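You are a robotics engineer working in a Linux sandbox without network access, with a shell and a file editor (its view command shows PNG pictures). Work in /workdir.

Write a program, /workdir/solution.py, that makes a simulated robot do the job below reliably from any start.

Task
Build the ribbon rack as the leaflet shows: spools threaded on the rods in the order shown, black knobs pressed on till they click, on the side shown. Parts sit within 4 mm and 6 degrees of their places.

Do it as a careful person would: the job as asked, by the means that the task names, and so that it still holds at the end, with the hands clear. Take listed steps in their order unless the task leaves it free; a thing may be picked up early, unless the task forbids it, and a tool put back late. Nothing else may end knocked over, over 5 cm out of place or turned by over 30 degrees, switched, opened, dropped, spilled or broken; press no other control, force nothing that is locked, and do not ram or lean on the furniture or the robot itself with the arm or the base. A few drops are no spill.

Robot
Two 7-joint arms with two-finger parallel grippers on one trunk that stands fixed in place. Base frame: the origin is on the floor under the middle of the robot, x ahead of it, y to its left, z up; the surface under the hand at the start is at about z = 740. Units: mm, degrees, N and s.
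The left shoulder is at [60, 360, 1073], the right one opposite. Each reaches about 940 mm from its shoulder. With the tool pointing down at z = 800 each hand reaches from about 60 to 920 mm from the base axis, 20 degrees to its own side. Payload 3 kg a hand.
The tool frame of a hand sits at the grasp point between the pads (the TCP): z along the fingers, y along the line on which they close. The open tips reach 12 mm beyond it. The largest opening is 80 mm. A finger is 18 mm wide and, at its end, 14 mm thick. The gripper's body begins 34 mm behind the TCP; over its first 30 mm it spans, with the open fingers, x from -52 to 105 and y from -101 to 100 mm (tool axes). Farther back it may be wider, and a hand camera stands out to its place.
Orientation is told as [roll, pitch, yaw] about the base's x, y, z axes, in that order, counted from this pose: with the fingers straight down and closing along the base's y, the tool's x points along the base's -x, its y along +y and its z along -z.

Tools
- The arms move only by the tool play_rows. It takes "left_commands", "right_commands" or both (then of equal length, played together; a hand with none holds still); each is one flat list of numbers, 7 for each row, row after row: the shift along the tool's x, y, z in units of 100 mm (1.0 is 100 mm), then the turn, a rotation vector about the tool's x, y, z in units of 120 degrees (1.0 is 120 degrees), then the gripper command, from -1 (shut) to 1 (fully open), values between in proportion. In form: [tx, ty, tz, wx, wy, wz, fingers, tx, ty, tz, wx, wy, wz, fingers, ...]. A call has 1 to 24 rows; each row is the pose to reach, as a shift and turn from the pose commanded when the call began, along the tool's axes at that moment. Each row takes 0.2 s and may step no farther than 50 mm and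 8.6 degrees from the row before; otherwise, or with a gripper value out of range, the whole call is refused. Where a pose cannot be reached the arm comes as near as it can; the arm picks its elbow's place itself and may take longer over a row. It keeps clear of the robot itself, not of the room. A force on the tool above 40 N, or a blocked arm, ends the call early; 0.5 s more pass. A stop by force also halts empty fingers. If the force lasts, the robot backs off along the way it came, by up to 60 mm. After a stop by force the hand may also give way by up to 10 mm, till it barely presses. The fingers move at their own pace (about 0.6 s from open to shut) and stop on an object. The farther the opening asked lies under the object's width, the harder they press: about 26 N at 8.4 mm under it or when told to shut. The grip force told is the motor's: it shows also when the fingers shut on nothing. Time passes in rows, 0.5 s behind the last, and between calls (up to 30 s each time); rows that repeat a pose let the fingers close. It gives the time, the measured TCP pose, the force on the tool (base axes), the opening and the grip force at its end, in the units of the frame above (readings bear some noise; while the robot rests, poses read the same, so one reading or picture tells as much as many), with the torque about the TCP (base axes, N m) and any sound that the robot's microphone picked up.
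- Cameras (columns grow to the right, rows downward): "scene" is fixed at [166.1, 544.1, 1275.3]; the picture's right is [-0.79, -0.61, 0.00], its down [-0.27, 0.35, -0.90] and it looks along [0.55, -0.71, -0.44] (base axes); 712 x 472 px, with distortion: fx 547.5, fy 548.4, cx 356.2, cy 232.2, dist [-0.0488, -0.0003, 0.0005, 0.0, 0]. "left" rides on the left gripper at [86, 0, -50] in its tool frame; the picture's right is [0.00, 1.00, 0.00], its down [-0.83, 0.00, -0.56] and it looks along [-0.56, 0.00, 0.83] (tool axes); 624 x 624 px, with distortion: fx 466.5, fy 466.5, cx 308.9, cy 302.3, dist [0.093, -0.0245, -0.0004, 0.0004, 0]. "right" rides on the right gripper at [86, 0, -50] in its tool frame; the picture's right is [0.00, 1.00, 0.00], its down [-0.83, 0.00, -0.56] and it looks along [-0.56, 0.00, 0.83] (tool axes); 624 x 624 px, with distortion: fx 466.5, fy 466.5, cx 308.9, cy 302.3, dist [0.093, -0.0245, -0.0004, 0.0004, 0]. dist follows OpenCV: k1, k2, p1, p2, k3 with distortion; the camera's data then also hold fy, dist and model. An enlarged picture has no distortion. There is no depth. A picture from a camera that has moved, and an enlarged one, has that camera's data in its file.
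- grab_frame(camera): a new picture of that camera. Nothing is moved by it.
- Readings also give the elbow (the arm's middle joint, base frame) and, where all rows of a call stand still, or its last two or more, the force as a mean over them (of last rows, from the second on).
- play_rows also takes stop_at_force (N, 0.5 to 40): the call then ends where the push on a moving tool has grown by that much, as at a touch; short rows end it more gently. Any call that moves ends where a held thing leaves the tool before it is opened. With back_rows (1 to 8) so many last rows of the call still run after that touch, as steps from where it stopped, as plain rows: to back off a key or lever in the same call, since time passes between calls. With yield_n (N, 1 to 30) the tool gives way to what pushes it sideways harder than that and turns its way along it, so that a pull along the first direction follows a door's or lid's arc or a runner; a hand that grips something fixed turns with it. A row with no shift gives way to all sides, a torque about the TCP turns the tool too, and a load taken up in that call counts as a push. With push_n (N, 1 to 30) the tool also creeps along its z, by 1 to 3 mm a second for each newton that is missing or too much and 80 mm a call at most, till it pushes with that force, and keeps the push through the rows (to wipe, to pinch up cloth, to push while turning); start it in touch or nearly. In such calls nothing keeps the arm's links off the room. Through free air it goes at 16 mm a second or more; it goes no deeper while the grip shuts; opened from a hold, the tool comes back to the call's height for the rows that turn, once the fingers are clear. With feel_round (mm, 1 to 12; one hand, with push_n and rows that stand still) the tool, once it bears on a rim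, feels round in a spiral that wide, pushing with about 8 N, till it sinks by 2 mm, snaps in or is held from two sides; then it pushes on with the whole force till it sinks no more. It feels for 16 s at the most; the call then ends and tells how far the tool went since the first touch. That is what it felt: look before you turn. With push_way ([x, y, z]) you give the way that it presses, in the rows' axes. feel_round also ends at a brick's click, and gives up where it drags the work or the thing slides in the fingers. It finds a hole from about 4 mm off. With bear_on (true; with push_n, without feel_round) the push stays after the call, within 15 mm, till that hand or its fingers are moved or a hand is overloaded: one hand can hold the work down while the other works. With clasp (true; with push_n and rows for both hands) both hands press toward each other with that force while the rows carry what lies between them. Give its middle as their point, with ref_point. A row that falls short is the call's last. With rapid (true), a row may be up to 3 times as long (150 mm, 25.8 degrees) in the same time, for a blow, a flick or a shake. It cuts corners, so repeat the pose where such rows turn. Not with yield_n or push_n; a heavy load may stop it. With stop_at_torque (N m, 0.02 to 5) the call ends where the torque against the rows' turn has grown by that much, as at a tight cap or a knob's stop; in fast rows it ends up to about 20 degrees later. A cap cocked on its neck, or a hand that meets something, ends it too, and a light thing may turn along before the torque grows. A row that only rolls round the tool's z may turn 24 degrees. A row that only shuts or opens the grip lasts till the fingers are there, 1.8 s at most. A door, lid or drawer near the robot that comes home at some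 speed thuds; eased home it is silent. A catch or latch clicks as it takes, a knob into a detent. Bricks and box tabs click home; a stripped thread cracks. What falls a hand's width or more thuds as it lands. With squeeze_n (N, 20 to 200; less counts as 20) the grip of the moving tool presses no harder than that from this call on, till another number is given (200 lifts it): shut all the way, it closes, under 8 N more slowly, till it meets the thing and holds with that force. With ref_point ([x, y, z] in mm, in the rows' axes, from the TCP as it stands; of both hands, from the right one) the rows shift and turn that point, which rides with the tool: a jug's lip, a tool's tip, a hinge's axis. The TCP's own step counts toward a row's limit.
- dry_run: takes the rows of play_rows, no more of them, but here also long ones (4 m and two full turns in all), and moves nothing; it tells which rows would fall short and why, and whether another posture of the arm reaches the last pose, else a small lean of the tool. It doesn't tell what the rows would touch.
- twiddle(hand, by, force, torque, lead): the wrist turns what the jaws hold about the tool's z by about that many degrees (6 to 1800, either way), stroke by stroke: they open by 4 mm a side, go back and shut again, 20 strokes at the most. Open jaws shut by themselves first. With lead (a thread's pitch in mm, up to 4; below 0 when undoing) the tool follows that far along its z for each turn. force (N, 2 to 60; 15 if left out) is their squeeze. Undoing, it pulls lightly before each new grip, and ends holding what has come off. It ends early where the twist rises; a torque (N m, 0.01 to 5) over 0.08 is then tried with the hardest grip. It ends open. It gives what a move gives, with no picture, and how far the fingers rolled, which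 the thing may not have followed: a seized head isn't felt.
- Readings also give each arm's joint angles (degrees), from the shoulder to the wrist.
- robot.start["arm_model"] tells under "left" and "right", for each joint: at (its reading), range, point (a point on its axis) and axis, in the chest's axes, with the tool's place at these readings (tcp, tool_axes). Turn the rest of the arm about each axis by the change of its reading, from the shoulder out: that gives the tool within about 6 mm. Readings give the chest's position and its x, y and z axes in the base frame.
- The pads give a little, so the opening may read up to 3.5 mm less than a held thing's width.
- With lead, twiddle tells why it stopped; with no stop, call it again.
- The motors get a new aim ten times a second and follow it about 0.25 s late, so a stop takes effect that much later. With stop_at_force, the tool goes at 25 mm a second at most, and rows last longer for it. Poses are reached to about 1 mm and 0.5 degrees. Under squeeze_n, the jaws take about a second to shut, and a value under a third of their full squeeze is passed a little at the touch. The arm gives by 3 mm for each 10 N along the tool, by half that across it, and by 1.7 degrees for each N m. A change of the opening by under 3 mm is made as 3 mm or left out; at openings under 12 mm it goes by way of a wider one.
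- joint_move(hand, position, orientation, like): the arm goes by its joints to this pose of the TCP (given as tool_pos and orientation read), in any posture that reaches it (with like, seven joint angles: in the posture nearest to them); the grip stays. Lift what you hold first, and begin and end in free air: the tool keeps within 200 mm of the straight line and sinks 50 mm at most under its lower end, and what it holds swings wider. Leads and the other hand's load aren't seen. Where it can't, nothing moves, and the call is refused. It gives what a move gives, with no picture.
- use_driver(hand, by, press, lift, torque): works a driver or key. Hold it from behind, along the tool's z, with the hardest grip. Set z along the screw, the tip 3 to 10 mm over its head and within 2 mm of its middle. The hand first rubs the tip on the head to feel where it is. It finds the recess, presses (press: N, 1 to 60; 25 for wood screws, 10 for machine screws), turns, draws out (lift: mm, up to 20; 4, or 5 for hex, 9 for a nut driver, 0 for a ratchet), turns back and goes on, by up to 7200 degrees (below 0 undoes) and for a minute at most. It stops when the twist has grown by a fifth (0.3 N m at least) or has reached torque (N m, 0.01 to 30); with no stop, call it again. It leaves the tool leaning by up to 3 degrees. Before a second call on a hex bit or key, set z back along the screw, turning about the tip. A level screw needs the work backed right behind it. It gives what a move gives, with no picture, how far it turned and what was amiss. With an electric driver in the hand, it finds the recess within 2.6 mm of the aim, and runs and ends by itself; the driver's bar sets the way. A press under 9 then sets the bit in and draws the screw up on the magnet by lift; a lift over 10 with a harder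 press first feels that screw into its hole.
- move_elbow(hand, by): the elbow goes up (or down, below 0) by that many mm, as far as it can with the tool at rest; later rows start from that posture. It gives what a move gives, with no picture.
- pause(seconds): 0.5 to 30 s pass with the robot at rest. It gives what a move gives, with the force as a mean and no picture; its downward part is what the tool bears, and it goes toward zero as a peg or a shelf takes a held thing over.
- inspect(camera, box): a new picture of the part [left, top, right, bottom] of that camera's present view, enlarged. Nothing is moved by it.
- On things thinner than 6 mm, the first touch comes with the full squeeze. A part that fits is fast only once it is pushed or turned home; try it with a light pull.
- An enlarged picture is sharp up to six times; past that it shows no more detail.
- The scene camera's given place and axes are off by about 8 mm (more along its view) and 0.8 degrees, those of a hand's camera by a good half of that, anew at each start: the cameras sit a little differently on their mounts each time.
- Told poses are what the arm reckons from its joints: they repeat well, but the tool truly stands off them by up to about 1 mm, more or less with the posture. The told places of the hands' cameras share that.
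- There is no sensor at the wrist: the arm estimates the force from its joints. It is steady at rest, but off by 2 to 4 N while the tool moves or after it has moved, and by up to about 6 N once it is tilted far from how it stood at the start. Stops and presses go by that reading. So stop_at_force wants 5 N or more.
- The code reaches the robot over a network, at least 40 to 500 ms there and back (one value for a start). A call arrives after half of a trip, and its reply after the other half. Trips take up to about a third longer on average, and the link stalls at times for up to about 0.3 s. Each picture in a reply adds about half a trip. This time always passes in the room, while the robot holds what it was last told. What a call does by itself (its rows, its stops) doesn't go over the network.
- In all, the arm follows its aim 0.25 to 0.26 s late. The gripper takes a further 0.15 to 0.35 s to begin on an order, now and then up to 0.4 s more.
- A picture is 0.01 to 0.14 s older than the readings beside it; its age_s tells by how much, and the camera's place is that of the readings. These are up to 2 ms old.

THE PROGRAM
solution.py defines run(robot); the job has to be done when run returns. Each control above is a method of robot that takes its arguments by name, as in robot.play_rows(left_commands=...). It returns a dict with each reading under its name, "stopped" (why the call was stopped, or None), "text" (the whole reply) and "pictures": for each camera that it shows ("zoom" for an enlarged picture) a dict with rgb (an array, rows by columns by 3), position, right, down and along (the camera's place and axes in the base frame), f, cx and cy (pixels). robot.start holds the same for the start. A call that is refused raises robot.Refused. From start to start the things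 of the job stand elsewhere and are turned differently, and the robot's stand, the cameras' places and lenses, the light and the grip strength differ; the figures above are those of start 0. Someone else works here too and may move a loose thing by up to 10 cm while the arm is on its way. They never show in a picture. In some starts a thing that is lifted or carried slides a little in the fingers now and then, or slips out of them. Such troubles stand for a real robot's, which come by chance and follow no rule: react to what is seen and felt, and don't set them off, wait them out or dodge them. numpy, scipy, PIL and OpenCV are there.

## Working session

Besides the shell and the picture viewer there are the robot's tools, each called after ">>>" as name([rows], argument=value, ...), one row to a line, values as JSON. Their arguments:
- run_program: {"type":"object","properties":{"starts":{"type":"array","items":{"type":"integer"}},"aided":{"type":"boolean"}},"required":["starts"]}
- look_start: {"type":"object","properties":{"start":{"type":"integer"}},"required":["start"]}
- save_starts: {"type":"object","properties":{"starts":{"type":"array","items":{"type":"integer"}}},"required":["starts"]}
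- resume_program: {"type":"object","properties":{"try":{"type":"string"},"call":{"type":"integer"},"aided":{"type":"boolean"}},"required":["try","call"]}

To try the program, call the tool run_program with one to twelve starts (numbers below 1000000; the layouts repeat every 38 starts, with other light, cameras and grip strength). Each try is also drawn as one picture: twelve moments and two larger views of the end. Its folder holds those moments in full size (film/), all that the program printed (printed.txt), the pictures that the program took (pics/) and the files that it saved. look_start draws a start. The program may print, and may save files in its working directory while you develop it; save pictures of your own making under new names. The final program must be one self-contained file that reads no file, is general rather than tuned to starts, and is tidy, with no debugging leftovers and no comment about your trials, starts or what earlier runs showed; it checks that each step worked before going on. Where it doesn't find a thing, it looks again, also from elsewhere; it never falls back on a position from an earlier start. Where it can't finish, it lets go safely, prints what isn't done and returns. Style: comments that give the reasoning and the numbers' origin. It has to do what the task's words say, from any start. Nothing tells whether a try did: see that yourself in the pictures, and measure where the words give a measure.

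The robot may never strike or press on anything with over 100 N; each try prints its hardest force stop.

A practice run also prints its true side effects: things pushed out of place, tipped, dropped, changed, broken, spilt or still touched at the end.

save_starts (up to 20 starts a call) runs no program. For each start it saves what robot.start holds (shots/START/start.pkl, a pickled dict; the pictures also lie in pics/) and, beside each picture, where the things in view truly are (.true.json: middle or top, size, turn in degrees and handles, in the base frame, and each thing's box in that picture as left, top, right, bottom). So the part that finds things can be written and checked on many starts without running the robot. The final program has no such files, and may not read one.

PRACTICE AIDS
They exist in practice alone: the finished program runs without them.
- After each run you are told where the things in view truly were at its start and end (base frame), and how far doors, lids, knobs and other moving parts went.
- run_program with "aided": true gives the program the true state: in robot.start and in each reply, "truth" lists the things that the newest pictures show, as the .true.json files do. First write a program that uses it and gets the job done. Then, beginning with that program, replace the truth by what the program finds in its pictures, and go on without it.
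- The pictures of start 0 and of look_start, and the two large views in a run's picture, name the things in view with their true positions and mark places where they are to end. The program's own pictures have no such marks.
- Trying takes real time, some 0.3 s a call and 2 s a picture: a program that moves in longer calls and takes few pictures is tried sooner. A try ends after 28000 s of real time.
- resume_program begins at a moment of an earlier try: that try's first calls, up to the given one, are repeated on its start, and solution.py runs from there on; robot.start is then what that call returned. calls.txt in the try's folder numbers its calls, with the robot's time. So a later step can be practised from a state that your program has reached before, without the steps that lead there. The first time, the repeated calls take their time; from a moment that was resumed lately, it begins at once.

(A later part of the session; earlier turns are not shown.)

```bash
cd /workdir && ls && wc -l src/*.py && cat build.py && cat x6.py
```

```text
__pycache__
base.py
build.py
c1.py
cal6_0.npy
cal6_1.npy
dims.py
f1.py
f2.py
kin.py
lg.sh
lib.py
m1.py
m2.py
off.py
pics
q1.py
q2.py
q3.py
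room.py
runs
sheet.py
shots
solution.py
src
st.py
start0
t1.py
t2.py
t3.py
tab.py
v
vis0.py
vs.py
x1.py
x2.py
x3.py
x4.py
x5.py
x6.py
   74 src/dev.py
  175 src/p1_geometry.py
  124 src/p2_kit.py
  252 src/p3_arm.py
  350 src/p4_vision.py
  159 src/p5_ways.py
  261 src/p6_stock.py
  318 src/p7_handling.py
  135 src/p8_steps.py
 1848 total
import sys,glob,re
mode=sys.argv[1] if len(sys.argv)>1 else 'dev'
src=''.join(open(f).read() for f in sorted(glob.glob('/workdir/src/p*.py')))
dev=src+'\n'+open('/workdir/src/dev.py').read()
open('/workdir/lib.py','w').write(dev)
if mode=='final':
    out=''.join(l for l in src.splitlines(True) if not l.rstrip().endswith('#DBG')).rstrip()+'\n'
elif mode=='lib': sys.exit()
else: out=dev+''.join('\n'+open(f).read() for f in sys.argv[2:])
open('/workdir/solution.py','w').write(out)
def run(robot):
    w=restore(Builder,robot,'/workdir/runs/015_start2/state_sides.pkl',81)
    for r in w.of_kind('rail'): r.at=flat_pose(*r.at[:2,3],MAT_Z,heading(r.at[:3,0]))
    w.persist(w.fit_rail,'rear')
    w.persist(w.fit_rail,'front')
    log(truth_of(w.arms[0],'rail'))
    checkpoint(w,'rails')
    rod=w.of_kind('rod')[0]
    for k,c in enumerate(SPOOL_ORDER['upper']):
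        w.persist(w.thread,c,rod,k)
    checkpoint(w,'spools')
```

```bash
cd /workdir && cat src/p1_geometry.py src/p2_kit.py src/p3_arm.py
```

```text
"""Builds the ribbon rack of the leaflet with two arms and their hand cameras.

The leaflet's steps: 1 the base, 2 two sides into its slots, 3 two cross rails
into the sides' seats, 4 the upper rod, 5 the lower rod.  Each rod is threaded
where it stands in its holder, closed with a black knob, and laid in the notches
with the knob on the right, seen from the rack's low end.

Every step goes the same way: find the part by fitting its edges to a picture,
choose a grip that the arm can make at both ends of the way without touching
anything, look at how the part lies in the fingers, set it in by feel, and look
at the result.  Units are mm, degrees and N; a pose is a 4 x 4 matrix.
"""
import itertools
from collections import namedtuple

import cv2
import numpy as np
from scipy.optimize import linear_sum_assignment
from scipy.sparse.csgraph import dijkstra
from scipy.spatial import ConvexHull
from scipy.spatial.transform import Rotation


class Trouble(Exception):
    """An attempt went wrong; the caller may look again and retry."""


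class OutOfReach(Trouble):
    """No grip serves; the part, or what it goes into, has to be moved first."""


class Dropped(Trouble):
    """A held part has left the fingers."""


# --------------------------------------------------------------------------
# Poses and convex solids
# --------------------------------------------------------------------------

X_AXIS, Y_AXIS, Z_AXIS = np.eye(3)
FINGERS_DOWN = np.diag([-1.0, 1.0, -1.0, 1.0])      # the tool at orientation [0, 0, 0]


def unit(v):
    return v / (np.linalg.norm(v, axis=-1, keepdims=True) + 1e-12)


def shift(x=0.0, y=0.0, z=0.0):
    T = np.eye(4)
    T[:3, 3] = x, y, z
    return T


def axis_rotation(axis, angle):
    """Rotation matrices about the x, y or z axis (0, 1, 2), for one angle or many (radians)."""
    i, j = (axis + 1) % 3, (axis + 2) % 3
    R = np.zeros(np.shape(angle) + (3, 3))
    R[..., axis, axis] = 1
    R[..., i, i] = R[..., j, j] = np.cos(angle)
    R[..., j, i] = np.sin(angle)
    R[..., i, j] = -R[..., j, i]
    return R


def pose(R, p=(0, 0, 0)):
    T = shift(*p)
    T[:3, :3] = R
    return T


def turn(axis, degrees):
    return pose(axis_rotation('xyz'.index(axis), np.radians(degrees)))


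def twist(six):
    """The pose made of a shift and a rotation vector in degrees."""
    return pose(Rotation.from_rotvec(six[3:6], degrees=True).as_matrix(), six[:3])


def untwist(T):
    return np.r_[T[:3, 3], Rotation.from_matrix(T[:3, :3]).as_rotvec(degrees=True)]


def inv(T):
    return pose(T[:3, :3].T, -T[:3, 3] @ T[:3, :3])


def carry(T, points):
    return np.asarray(points, float) @ T[:3, :3].T + T[:3, 3]


def raised(T, height):
    return shift(z=height) @ T


def heading(v):
    return np.degrees(np.arctan2(v[1], v[0]))


def angle_between(a, b):
    return np.degrees(np.arccos(np.clip(unit(a) @ unit(b), -1, 1)))


def wrap(degrees, period=360):
    return (degrees + period / 2) % period - period / 2


def flat_pose(x, y, z, yaw):
    return shift(x, y, z) @ turn('z', yaw)


def axis_pose(p, axis):
    """A pose at p whose z is the given axis and whose x is level."""
    z = unit(np.asarray(axis, float))
    x = unit(np.cross(Z_AXIS, z)) if abs(z[2]) < 0.9999 else unit(X_AXIS - z[0] * z)
    return pose(np.c_[x, np.cross(z, x), z], p)


def hand_pose(p, yaw, lean=0.0):
    """Fingers down at p, the camera behind them as seen along yaw.

    A positive lean swings the fingers forward, which lowers the camera.
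    """
    return flat_pose(*p, yaw) @ turn('y', -lean) @ FINGERS_DOWN


def box(xs, ys, zs):
    return np.array(list(itertools.product(xs, ys, zs)), float)


def ring(radius, z, count=16):
    a = np.arange(count) * 2 * np.pi / count
    return np.c_[radius * np.cos(a), radius * np.sin(a), np.full(count, float(z))]


def lathe(*profile):
    return np.vstack([ring(r, z) for r, z in profile])


class Solid:
    """The convex hull of some points, kept as the planes that bound it."""

    def __init__(self, corners):
        hull = ConvexHull(corners)
        self.corners, self.faces = np.asarray(corners, float), hull.simplices
        planes = np.unique(hull.equations.round(5) + 0.0, axis=0)
        self.normals, self.offsets = planes[:, :3], planes[:, 3]
        self.middle = (self.corners.min(0) + self.corners.max(0)) / 2
        self.radius = np.linalg.norm(self.corners - self.middle, axis=1).max()

    def distance(self, points):
        """How far the points lie outside; near an edge this errs on the small side."""
        return (self.normals @ points.T + self.offsets[:, None]).max(0)

    def blocks(self, eye, points, grow=0.0):
        """Which of the lines from the eye to the points pass through the solid."""
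        start = self.normals @ eye + self.offsets - grow
        rate = (points - eye) @ self.normals.T + 1e-9
        at = -start / rate
        enter = np.where(rate < 0, at, 0).max(1)
        leave = np.where(rate > 0, at, 1).min(1)
        return np.maximum(enter, 0) < np.minimum(leave, 1)

    def skin(self, spacing):
        """Points that cover the surface about so far apart."""
        found = [self.corners]
        for a, b, c in self.corners[self.faces]:
            n = int(2 * max(map(np.linalg.norm, (a - b, b - c, c - a))) / spacing) + 1
            i, j = np.triu_indices(n + 1)
            found.append(a + np.outer(i, b - a) / n + np.outer(j - i, c - a) / n)
        found = np.vstack(found)
        first = np.unique(np.round(found / spacing), axis=0, return_index=True)[1]
        return np.vstack([self.corners, found[first]])


# --------------------------------------------------------------------------
# The kit and the room.  All sizes were measured in enlarged pictures.
# --------------------------------------------------------------------------

BENCH_Z, MAT_Z = 740.0, 749.0
# The mat's frame: its origin lies on the mat midway between the sides' stands,
# x points to the back wall, y to the left.
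MAT_X, MAT_Y = (-236.0, 104.0), (-377.5, 379.5)
BENCH_FRONT = -285.0
STANDS = (138.0, -138.0)                       # y of the stands that hold the sides
HOLDERS = ((-180.0, 110.0), (-180.0, -110.0))  # the blocks in which the rods stand

# The base's frame, which is the rack's: x toward the tall end, y to the left.
SLOT_Y, SLOT_FLOOR, BASE_TOP = 62.25, 4.0, 18.0
# A side's upper outline as (x, height over its foot).  The rail seats are 13 wide
# and 8 deep; the rods' notches are U-shaped and widen at the mouth.
SIDE_OUTLINE = [(-90, 45), (-82.5, 45), (-82.5, 37), (-69.5, 37), (-69.5, 45), (-62, 45),
                (-49, 66), (-41, 66), (-37.5, 61), (-37.5, 49), (-34.5, 44), (-25.5, 44),
                (-22.5, 49), (-22.5, 61), (-19, 66), (-8, 70), (9, 111), (19, 111),
                (22.5, 106), (22.5, 94), (25.5, 89), (34.5, 89), (37.5, 94), (37.5, 106),
                (41, 111), (51, 113), (62, 125), (69.5, 125), (69.5, 117), (82.5, 117),
                (82.5, 125), (90, 125)]
# Where a rail's underside and a rod's axis come to lie, as (x, z) in the rack's frame.
# A rail's own notches are 6 deep.
RAIL_PLACES = {'front': (-76.0, SLOT_FLOOR + 37 - 6), 'rear': (76.0, SLOT_FLOOR + 117 - 6)}
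ROD_PLACES = {'upper': (30.0, SLOT_FLOOR + 95), 'lower': (-30.0, SLOT_FLOOR + 50)}
# The leaflet's order, from the rod's wooden head to the black knob.
SPOOL_ORDER = {'upper': ('blue', 'purple', 'pink', 'white', 'black'),
               'lower': ('red', 'orange', 'yellow', 'green', 'teal')}

# Turned parts as (radius, z).  A knob is shaped like the rod's own head; z runs from
# its closed end to the flange with the socket.
KNOB_PROFILE = [(0, 0), (9, 0), (12, 2.5), (12, 12.5), (7, 14.5), (7, 28.5), (11, 30.5),
                (11, 32), (0, 32)]
ROD_PROFILE = KNOB_PROFILE[:-1] + [(5, 32), (5, 144.5), (3.5, 146), (0, 146)]
KNOB_LENGTH, ROD_LENGTH = 32.0, 146.0
LOADED_LENGTH = 167.0          # knob home: the two necks then lie as far apart as the slots
SPOOL_RADIUS, SPOOL_HEIGHT = 28.0, 20.0
SPOOL_RINGS = (6.1, 11.1, 22.8, 28.0)   # hole, card, coloured label, card


def side_slab(x0, x1, *tops):
    """A convex piece of a side between x0 and x1 under the given upper corners."""
    return [(x, y, z) for x, z in ((x0, 0), (x1, 0), *tops) for y in (-6, 6)]


SOLIDS = {kind: [Solid(corners) for corners in pieces] for kind, pieces in {
    'base': [box((-102, 102), (-85, 85), (0, BASE_TOP))],
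    'side': [side_slab(-90, -62, (-90, 45), (-62, 45)),
             side_slab(-62, -8, (-62, 45), (-49, 66), (-8, 70)),
             side_slab(-8, 51, (-8, 70), (9, 111), (51, 113)),
             side_slab(51, 90, (51, 113), (62, 125), (90, 125))],
    'rail': [box((-80, 80), (-6, 6), (0, 20))],
    'spool': [lathe((SPOOL_RADIUS, -10), (SPOOL_RADIUS, 10))],
    'knob': [lathe(*KNOB_PROFILE[1:5]), lathe(*KNOB_PROFILE[4:6]), lathe(*KNOB_PROFILE[5:8])],
    'rod': [lathe(*ROD_PROFILE[1:5]), lathe(*ROD_PROFILE[4:6]), lathe(*ROD_PROFILE[5:8]),
            lathe(*ROD_PROFILE[8:11])],
    'loaded rod': [lathe((12, 0), (12, LOADED_LENGTH)),
                   lathe((SPOOL_RADIUS + 1, 32), (SPOOL_RADIUS + 1, 135))],
    'stand': [box((-99, 99), (-17.3, 17.3), (0, 12))],
    'holder': [box((-24, 24), (-24, 24), (0, 9))],
    'mat': [box(MAT_X, MAT_Y, (-30, 0))],
    'bench': [box((-900, 300), (-900, 900), (-60, BENCH_Z - MAT_Z))],
    'room': [box((102, 300), (-475, 475), (76, 106)),                    # the leaflet's ledge
             [(x, y, z) for x, z in ((121, 100), (193, 390), (300, 390), (300, 100))
              for y in (-475, 475)],                                     # leaflets
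             box((195, 300), (-600, 600), (-60, 900)),                   # back wall
             box((0, 300), (-600, 600), (515, 900)),                     # shelf with its lamp
             box((-340, 300), (-900, -565), (-60, 1200)),                # cabinet
             box((-340, 300), (565, 900), (-60, 1200))],                 # left wall
    'unseen': [box((-260, 120), (-420, 420), (-60, 160))],
    'cloths': [box((-230, 70), (-560, -392), (-20, 35)), box((-120, 70), (395, 560), (-20, 35))],
}.items()}
# The mat as it is laid out at the start.
SOLIDS['layout'] = [Solid(solid.corners + (0, y, 0))
                    for solid in SOLIDS['side'] + SOLIDS['stand'] for y in STANDS]
SKINS = {kind: np.vstack([solid.skin(6) for solid in SOLIDS[kind]])
         for kind in ('side', 'rail', 'spool', 'knob', 'loaded rod')}


class Thing:
    """Something whose shape is known, with its pose as last seen."""

    def __init__(self, kind, at, name=None):
        self.kind, self.name = kind, name or kind
        self.carrier = None      # what it has been built on to, and moves with
        self.place = at          # its pose on the carrier, or else in the room

    @property
    def at(self):
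        return self.carrier.at @ self.place if self.carrier else self.place

    @at.setter
    def at(self, T):
        self.place = inv(self.carrier.at) @ T if self.carrier else T

    def join(self, carrier, place):
        self.carrier, self.place = carrier, place

    @property
    def solids(self):
        return SOLIDS[self.kind]

    @property
    def middle(self):
        corners = np.vstack([solid.corners for solid in self.solids])
        return carry(self.at, (corners.min(0) + corners.max(0)) / 2)


def clearance(points, radii, things, enough=40.0):
    """The smallest gap between some balls (radius 0 for points) and the things."""
    middle = (points.min(0) + points.max(0)) / 2
    spread = np.linalg.norm(points.max(0) - middle) + np.max(radii)
    gap = enough
    for thing in things:
        back, local = inv(thing.at), None
        centre = carry(back, middle)
        for solid in thing.solids:
            if (solid.normals @ centre + solid.offsets).max() - spread < gap:
                local = carry(back, points) if local is None else local
                gap = min(gap, (solid.distance(local) - radii).min())
    return gap


# --------------------------------------------------------------------------
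# An arm: its shape, its postures and its moves
# --------------------------------------------------------------------------

# The links with all joints at zero, as arm_model gives them: shoulder to elbow,
# elbow to wrist, wrist to TCP.  The joints turn about z, y, z, y, z, y, z.
UPPER_ARM = np.array([82.5, 0, 316])
FOREARM = np.array([-82.5, 0, 384])
WRIST_TO_TCP = np.array([-88.0, 0, 207])
LEAST_ELBOW_BEND = 38      # at 27 degrees the arm is stretched and loses a direction
LIMIT_MARGIN = 4

# The hand in the tool's frame, from the robot's description and pictures of the hand.
SOLIDS['finger'] = [
    Solid(box((-9, 9), (0, 14), (-7, 12))),
    Solid(np.vstack([box((-9, 9), (4, 14), (-7,)), box((-11, 11), (4, 26), (-24, -34))]))]
FINGER_SKIN = np.vstack([solid.skin(4) for solid in SOLIDS['finger']])
HAND_SKIN = np.vstack([Solid(corners).skin(8) for corners in (
    np.vstack([box((-21, 21), (-101, 101), (-34,)), box((-32, 32), (-103, 103), (-80, -126))]),
    box((-52, -20), (-19, 19), (-41, -84)),
    [(x, y, z) for x, z in ((106, -50), (92, -44), (73, -62), (86, -84), (108, -70), (25, -104),
                            (25, -86)) for y in (-18, 18)])])
# The camera in the tool's frame: x to the picture's right, y down, z along its view.
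CAMERA = shift(86, 0, -50) @ turn('y', -34.2) @ turn('z', 90)
OPEN = 80.0
HAND_BALLS = 5
TRUNK_FRONT = 130.0


def finger_skin(gap):
    right = FINGER_SKIN + [0, gap / 2, 0]
    return np.vstack([right, right * [1, -1, 1]])


def hand_clearance(tool, gap, things):
    return min(clearance(carry(tool, skin), 0, things) for skin in (finger_skin(gap), HAND_SKIN))


class Arm:
    def __init__(self, robot, side):
        self.robot, self.side = robot, side
        model = robot.start['arm_model'][side]
        self.shoulder = np.add(robot.start['chest position'], model['point'][0])
        self.limits = np.array(model['range'])
        sign = np.sign(model['axis'][0][2])      # the left arm's z joints count the other way
        self.signs = np.array([sign, 1, sign, 1, sign, 1, sign])
        self.note(robot.start)
        self.asked_gap = OPEN
        self.held = None             # the thing in the fingers
        self.in_hand = None          # its pose in the tool's frame
        self.held_gap = 0.0          # the opening when the fingers had shut on it
        self.grip = None             # the grip by which it was taken
        self.mount = np.zeros(6)     # how the camera truly sits against its told place
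        self.offsets = []            # the TCP as pictures tell it, less the TCP as moves tell it
        self.outward = np.sign(self.shoulder[1])
        self.parked = self.posture_over(300 * self.outward)

    # ---- readings

    def note(self, reading, aim=None):
        """Rows count from the last aim; where that was not reached, from the hand's own pose."""
        self.reading = reading
        R = Rotation.from_euler('xyz', reading[self.side + '_orientation'], degrees=True)
        self.tool = pose(R.as_matrix(), reading[self.side + '_tool_pos']) @ FINGERS_DOWN
        short = reading['stopped'] or any('out of reach' in key for key in reading)
        self.aim = self.tool if aim is None or short else aim

    @property
    def joints(self):
        return np.array(self.reading[self.side + '_joint angles'])

    @property
    def gap(self):
        return self.reading[self.side + '_finger_gap']

    @property
    def force(self):
        return np.array(self.reading[self.side + '_force'])

    def check_grip(self):
        """The fingers shut further when what they held has gone."""
        if self.held and self.gap < self.held_gap - 5:
            raise Dropped(f'the {self.held.name} has slipped out of the {self.side} hand')

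    # ---- kinematics

    def links(self, joints):
        """The tool's pose, and each joint's frame and a point on its axis."""
        frames, R = [], np.eye(3)
        for i, angle in enumerate(np.radians(joints * self.signs)):
            R = R @ axis_rotation(1 if i % 2 else 2, angle)
            frames.append(R)
        elbow = self.shoulder + frames[2] @ UPPER_ARM
        wrist = elbow + frames[3] @ FOREARM
        tcp = wrist + frames[5] @ WRIST_TO_TCP
        return pose(R, tcp), frames, np.array([self.shoulder] * 3 + [elbow, wrist, wrist, tcp])

    def balls(self, joints):
        """The tool's pose, and balls (centres, radii) that cover the arm and, last, the hand."""
        tool, frames, points = self.links(joints)
        elbow, wrist = points[3], points[4]
        # The forearm's last third is a plate beside the wrist; a grip stands off the flange.
        parts = [(elbow, frames[3], [(0, 0, 0, 80), (-82, 0, 60, 65), (-82, 0, 140, 62)]),
                 (wrist, frames[4], [(0, -20, -180, 62), (0, -65, -120, 52), (0, -75, -60, 52),
                                     (0, -75, 0, 55), (0, 0, 0, 60)]),
                 (tool[:3, 3], tool[:3, :3], [(0, 0, -140, 50), (0, 0, -180, 50), (0, 0, -220, 54),
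                                              (0, 0, -245, 50), (0, -65, -135, 32)]),
                 (tool[:3, 3], tool[:3, :3], [(0, -60, -80, 65), (0, 60, -80, 65), (0, 0, -80, 65),
                                              (80, 0, -70, 40), (0, 0, -10, 65)])]
        centres = np.vstack([p + np.array(balls)[:, :3] @ R.T for p, R, balls in parts])
        return tool, centres, np.concatenate([np.array(balls)[:, 3] for _, _, balls in parts])

    def within_limits(self, joints):
        return ((joints > self.limits[:, 0] + LIMIT_MARGIN).all(-1)
                & (joints < self.limits[:, 1] - LIMIT_MARGIN).all(-1)
                & (joints[..., 3] > LEAST_ELBOW_BEND))

    def awkwardness(self, joints):
        """Low for an upright elbow, far from the joints' ends and from singular postures."""
        def short(value, wanted):
            return np.clip(1 - value / wanted, 0, None) ** 2
        room = np.minimum(joints - self.limits[:, 0], self.limits[:, 1] - joints)
        return (4 * short(room, 25).sum(-1) + 4 * short(joints[..., 3] - 27, 35)
                + 4 * short(np.abs(joints[..., 5]), 30)
                + (joints[..., 2] / 70) ** 2 + (joints[..., 4] / 160) ** 2)

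    def postures(self, tool):
        """All postures that reach the pose, the least awkward first.

        With the last joint fixed the wrist's place is known, which gives the elbow's bend;
        the other joints follow in closed form, in two ways each for wrist and shoulder.
        """
        q7 = np.radians(np.arange(*self.limits[6], 1.5)) * self.signs[6]
        R6 = tool[:3, :3] @ axis_rotation(2, -q7)
        reach = tool[:3, 3] - R6 @ WRIST_TO_TCP - self.shoulder
        upper, fore = np.linalg.norm(UPPER_ARM), np.linalg.norm(FOREARM)
        straight = np.radians(angle_between(UPPER_ARM, FOREARM))
        with np.errstate(invalid='ignore'):
            q4 = straight + np.arccos(((reach ** 2).sum(1) - upper ** 2 - fore ** 2) / (2 * upper * fore))
            in4 = axis_rotation(1, -q4) @ UPPER_ARM + FOREARM
            in6 = np.einsum('nji,nj->ni', R6, reach)
            first = np.arcsin(-in6[:, 1] / in4[:, 0])
        found = []
        for q5, flip in itertools.product((first, np.pi - first), (1, -1)):
            q6 = np.arctan2(in4[:, 0] * np.cos(q5), in4[:, 2]) - np.arctan2(in6[:, 0], in6[:, 2])
            R3 = R6 @ axis_rotation(1, -q6) @ axis_rotation(2, -q5) @ axis_rotation(1, -q4)
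            q1 = np.arctan2(flip * R3[:, 1, 2], flip * R3[:, 0, 2])
            q2 = flip * np.arccos(np.clip(R3[:, 2, 2], -1, 1))
            q3 = np.arctan2(flip * R3[:, 2, 1], -flip * R3[:, 2, 0])
            found.append(np.c_[wrap(np.degrees(np.c_[q1, q2, q3, q4, q5, q6])), np.degrees(q7)])
        found = np.vstack(found) * self.signs
        found = found[self.within_limits(found)]
        return found[np.argsort(self.awkwardness(found))]

    def posture_over(self, y):
        """A resting posture: the hand at this y, drawn back above the bench's front edge."""
        return self.postures(hand_pose((450, y, 1030), 0))[0]

    def choices(self, tool, near, count=5):
        """A few postures for the pose that differ well, easy ones near the given one first."""
        found = self.postures(tool)
        found = found[np.argsort(self.awkwardness(found) + (((found - near) / 150) ** 2).sum(1))]
        for _ in range(count):
            if len(found):
                yield found[0]
                found = found[np.abs(found - found[0]).max(1) > 20]

    def follow(self, joints, goal):
        """The posture in which straight rows from these joints arrive, or None.

        The robot's own solver moves the joints about as little as it can, and so does this.
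        """
        for _ in range(40):
            tool, frames, points = self.links(joints)
            error = untwist(inv(tool) @ goal)
            size = max(np.linalg.norm(error[:3]) / 30, np.linalg.norm(error[3:]) / 8)
            if size < 0.005:
                return joints if self.within_limits(joints) else None
            axes = np.array([R[:, 1 if i % 2 else 2] for i, R in enumerate(frames)])
            axes *= self.signs[:, None]
            rates = np.c_[np.radians(np.cross(axes, tool[:3, 3] - points)) @ tool[:3, :3],
                          axes @ tool[:3, :3]]
            step = np.linalg.lstsq(rates.T, error / max(size, 1), rcond=None)[0]
            joints = joints + step / max(np.abs(step).max() / 10, 1)
        return None

    # ---- moves

    def play(self, goal, step=45.0, gap=None, rest=0, **options):
        """Straight rows to a pose.  Returns why the robot stopped early, or None."""
        self.asked_gap = self.asked_gap if gap is None else float(np.clip(gap, 0, OPEN))
        while True:
            way = untwist(inv(self.aim) @ goal)
            count = int(max(np.linalg.norm(way[:3]) / step, np.linalg.norm(way[3:]) / 8)) + 1
            now = min(count, 24 - rest)
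            parts = list(range(1, now + 1)) + [now] * rest
            rows = [[*(way[:3] * k / count / 100), *(way[3:] * k / count / 120),
                     2 * self.asked_gap / OPEN - 1] for k in parts]
            before = self.tool
            self.note(self.robot.play_rows(
                **{self.side + '_commands': np.ravel(rows).tolist()}, **options),
                None if 'push_n' in options else self.aim @ twist(way * now / count))
            log('  rows', self.side, self.tool[:3, 3].round(1), 'err', untwist(inv(goal) @ self.tool).round(1), 'F', self.force, 'gap', self.gap, self.joints.round().astype(int), options or '', extras(self.reading))  #DBG
            self.check_grip()
            if self.reading['stopped'] or now == count:
                return self.reading['stopped']
            if np.abs(untwist(inv(before) @ self.tool)).max() < 1:
                return 'out of reach'

    def glide(self, goal, **options):
        """A straight move that is meant to touch nothing."""
        stopped = self.play(goal, **options)
        if stopped or np.linalg.norm(self.tool[:3, 3] - goal[:3, 3]) > 8:
            raise Trouble(f'the {self.side} hand did not get through: {stopped or "out of reach"}')

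    def set_fingers(self, gap):
        """Only the fingers move; such a row lasts till they are there."""
        self.asked_gap = float(np.clip(gap, 0, OPEN))
        self.note(self.robot.play_rows(
            **{self.side + '_commands': [0.0] * 6 + [2 * self.asked_gap / OPEN - 1]}), self.aim)
        log('  fingers', self.side, gap, '->', self.gap, 'grip', self.reading[self.side + '_grasp_force'], 'F', self.force, extras(self.reading))  #DBG

    def look(self):
        """A picture from the hand's camera; an enlarged one is free of distortion."""
        reply = self.robot.inspect(camera=self.side, box=[0, 0, 624, 624])
        picture = reply['pictures']['zoom']
        # The camera's told pose is finer than the tool's, but stands off it by a fixed bit.
        axes = Rotation.from_matrix(np.c_[picture['right'], picture['down'], picture['along']])
        seen = pose(axes.as_matrix(), picture['position']) @ inv(CAMERA)
        self.offsets.append(seen[:3, 3] - self.reading[self.side + '_tool_pos'])
        self.tool = shift(*-np.median(self.offsets, 0)) @ seen
        save_view(self, reply)  #DBG
        return View(self, picture)

    def swing(self, joints):
        """A move by the joints to a posture.  Tells whether the robot took it on."""
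        tool = self.links(joints)[0]
        R = Rotation.from_matrix((tool @ FINGERS_DOWN)[:3, :3])
        try:
            self.note(self.robot.joint_move(
                hand=self.side, position=tool[:3, 3].tolist(),
                orientation=R.as_euler('xyz', degrees=True).tolist(), like=joints.tolist()), tool)
        except self.robot.Refused:
            log('  swing REFUSED', self.side, joints.round())  #DBG
            return False
        log('  swing', self.side, self.tool[:3, 3].round(1), 'err', untwist(inv(tool) @ self.tool).round(1), 'gap', self.gap, self.joints.round().astype(int), 'dq', np.abs(self.joints - joints).max().round(1), 't', self.reading['t'], extras(self.reading))  #DBG
        self.check_grip()
        if self.reading['stopped']:
            raise Trouble(f'the {self.side} arm was stopped: {self.reading["stopped"]}')
        return True
```

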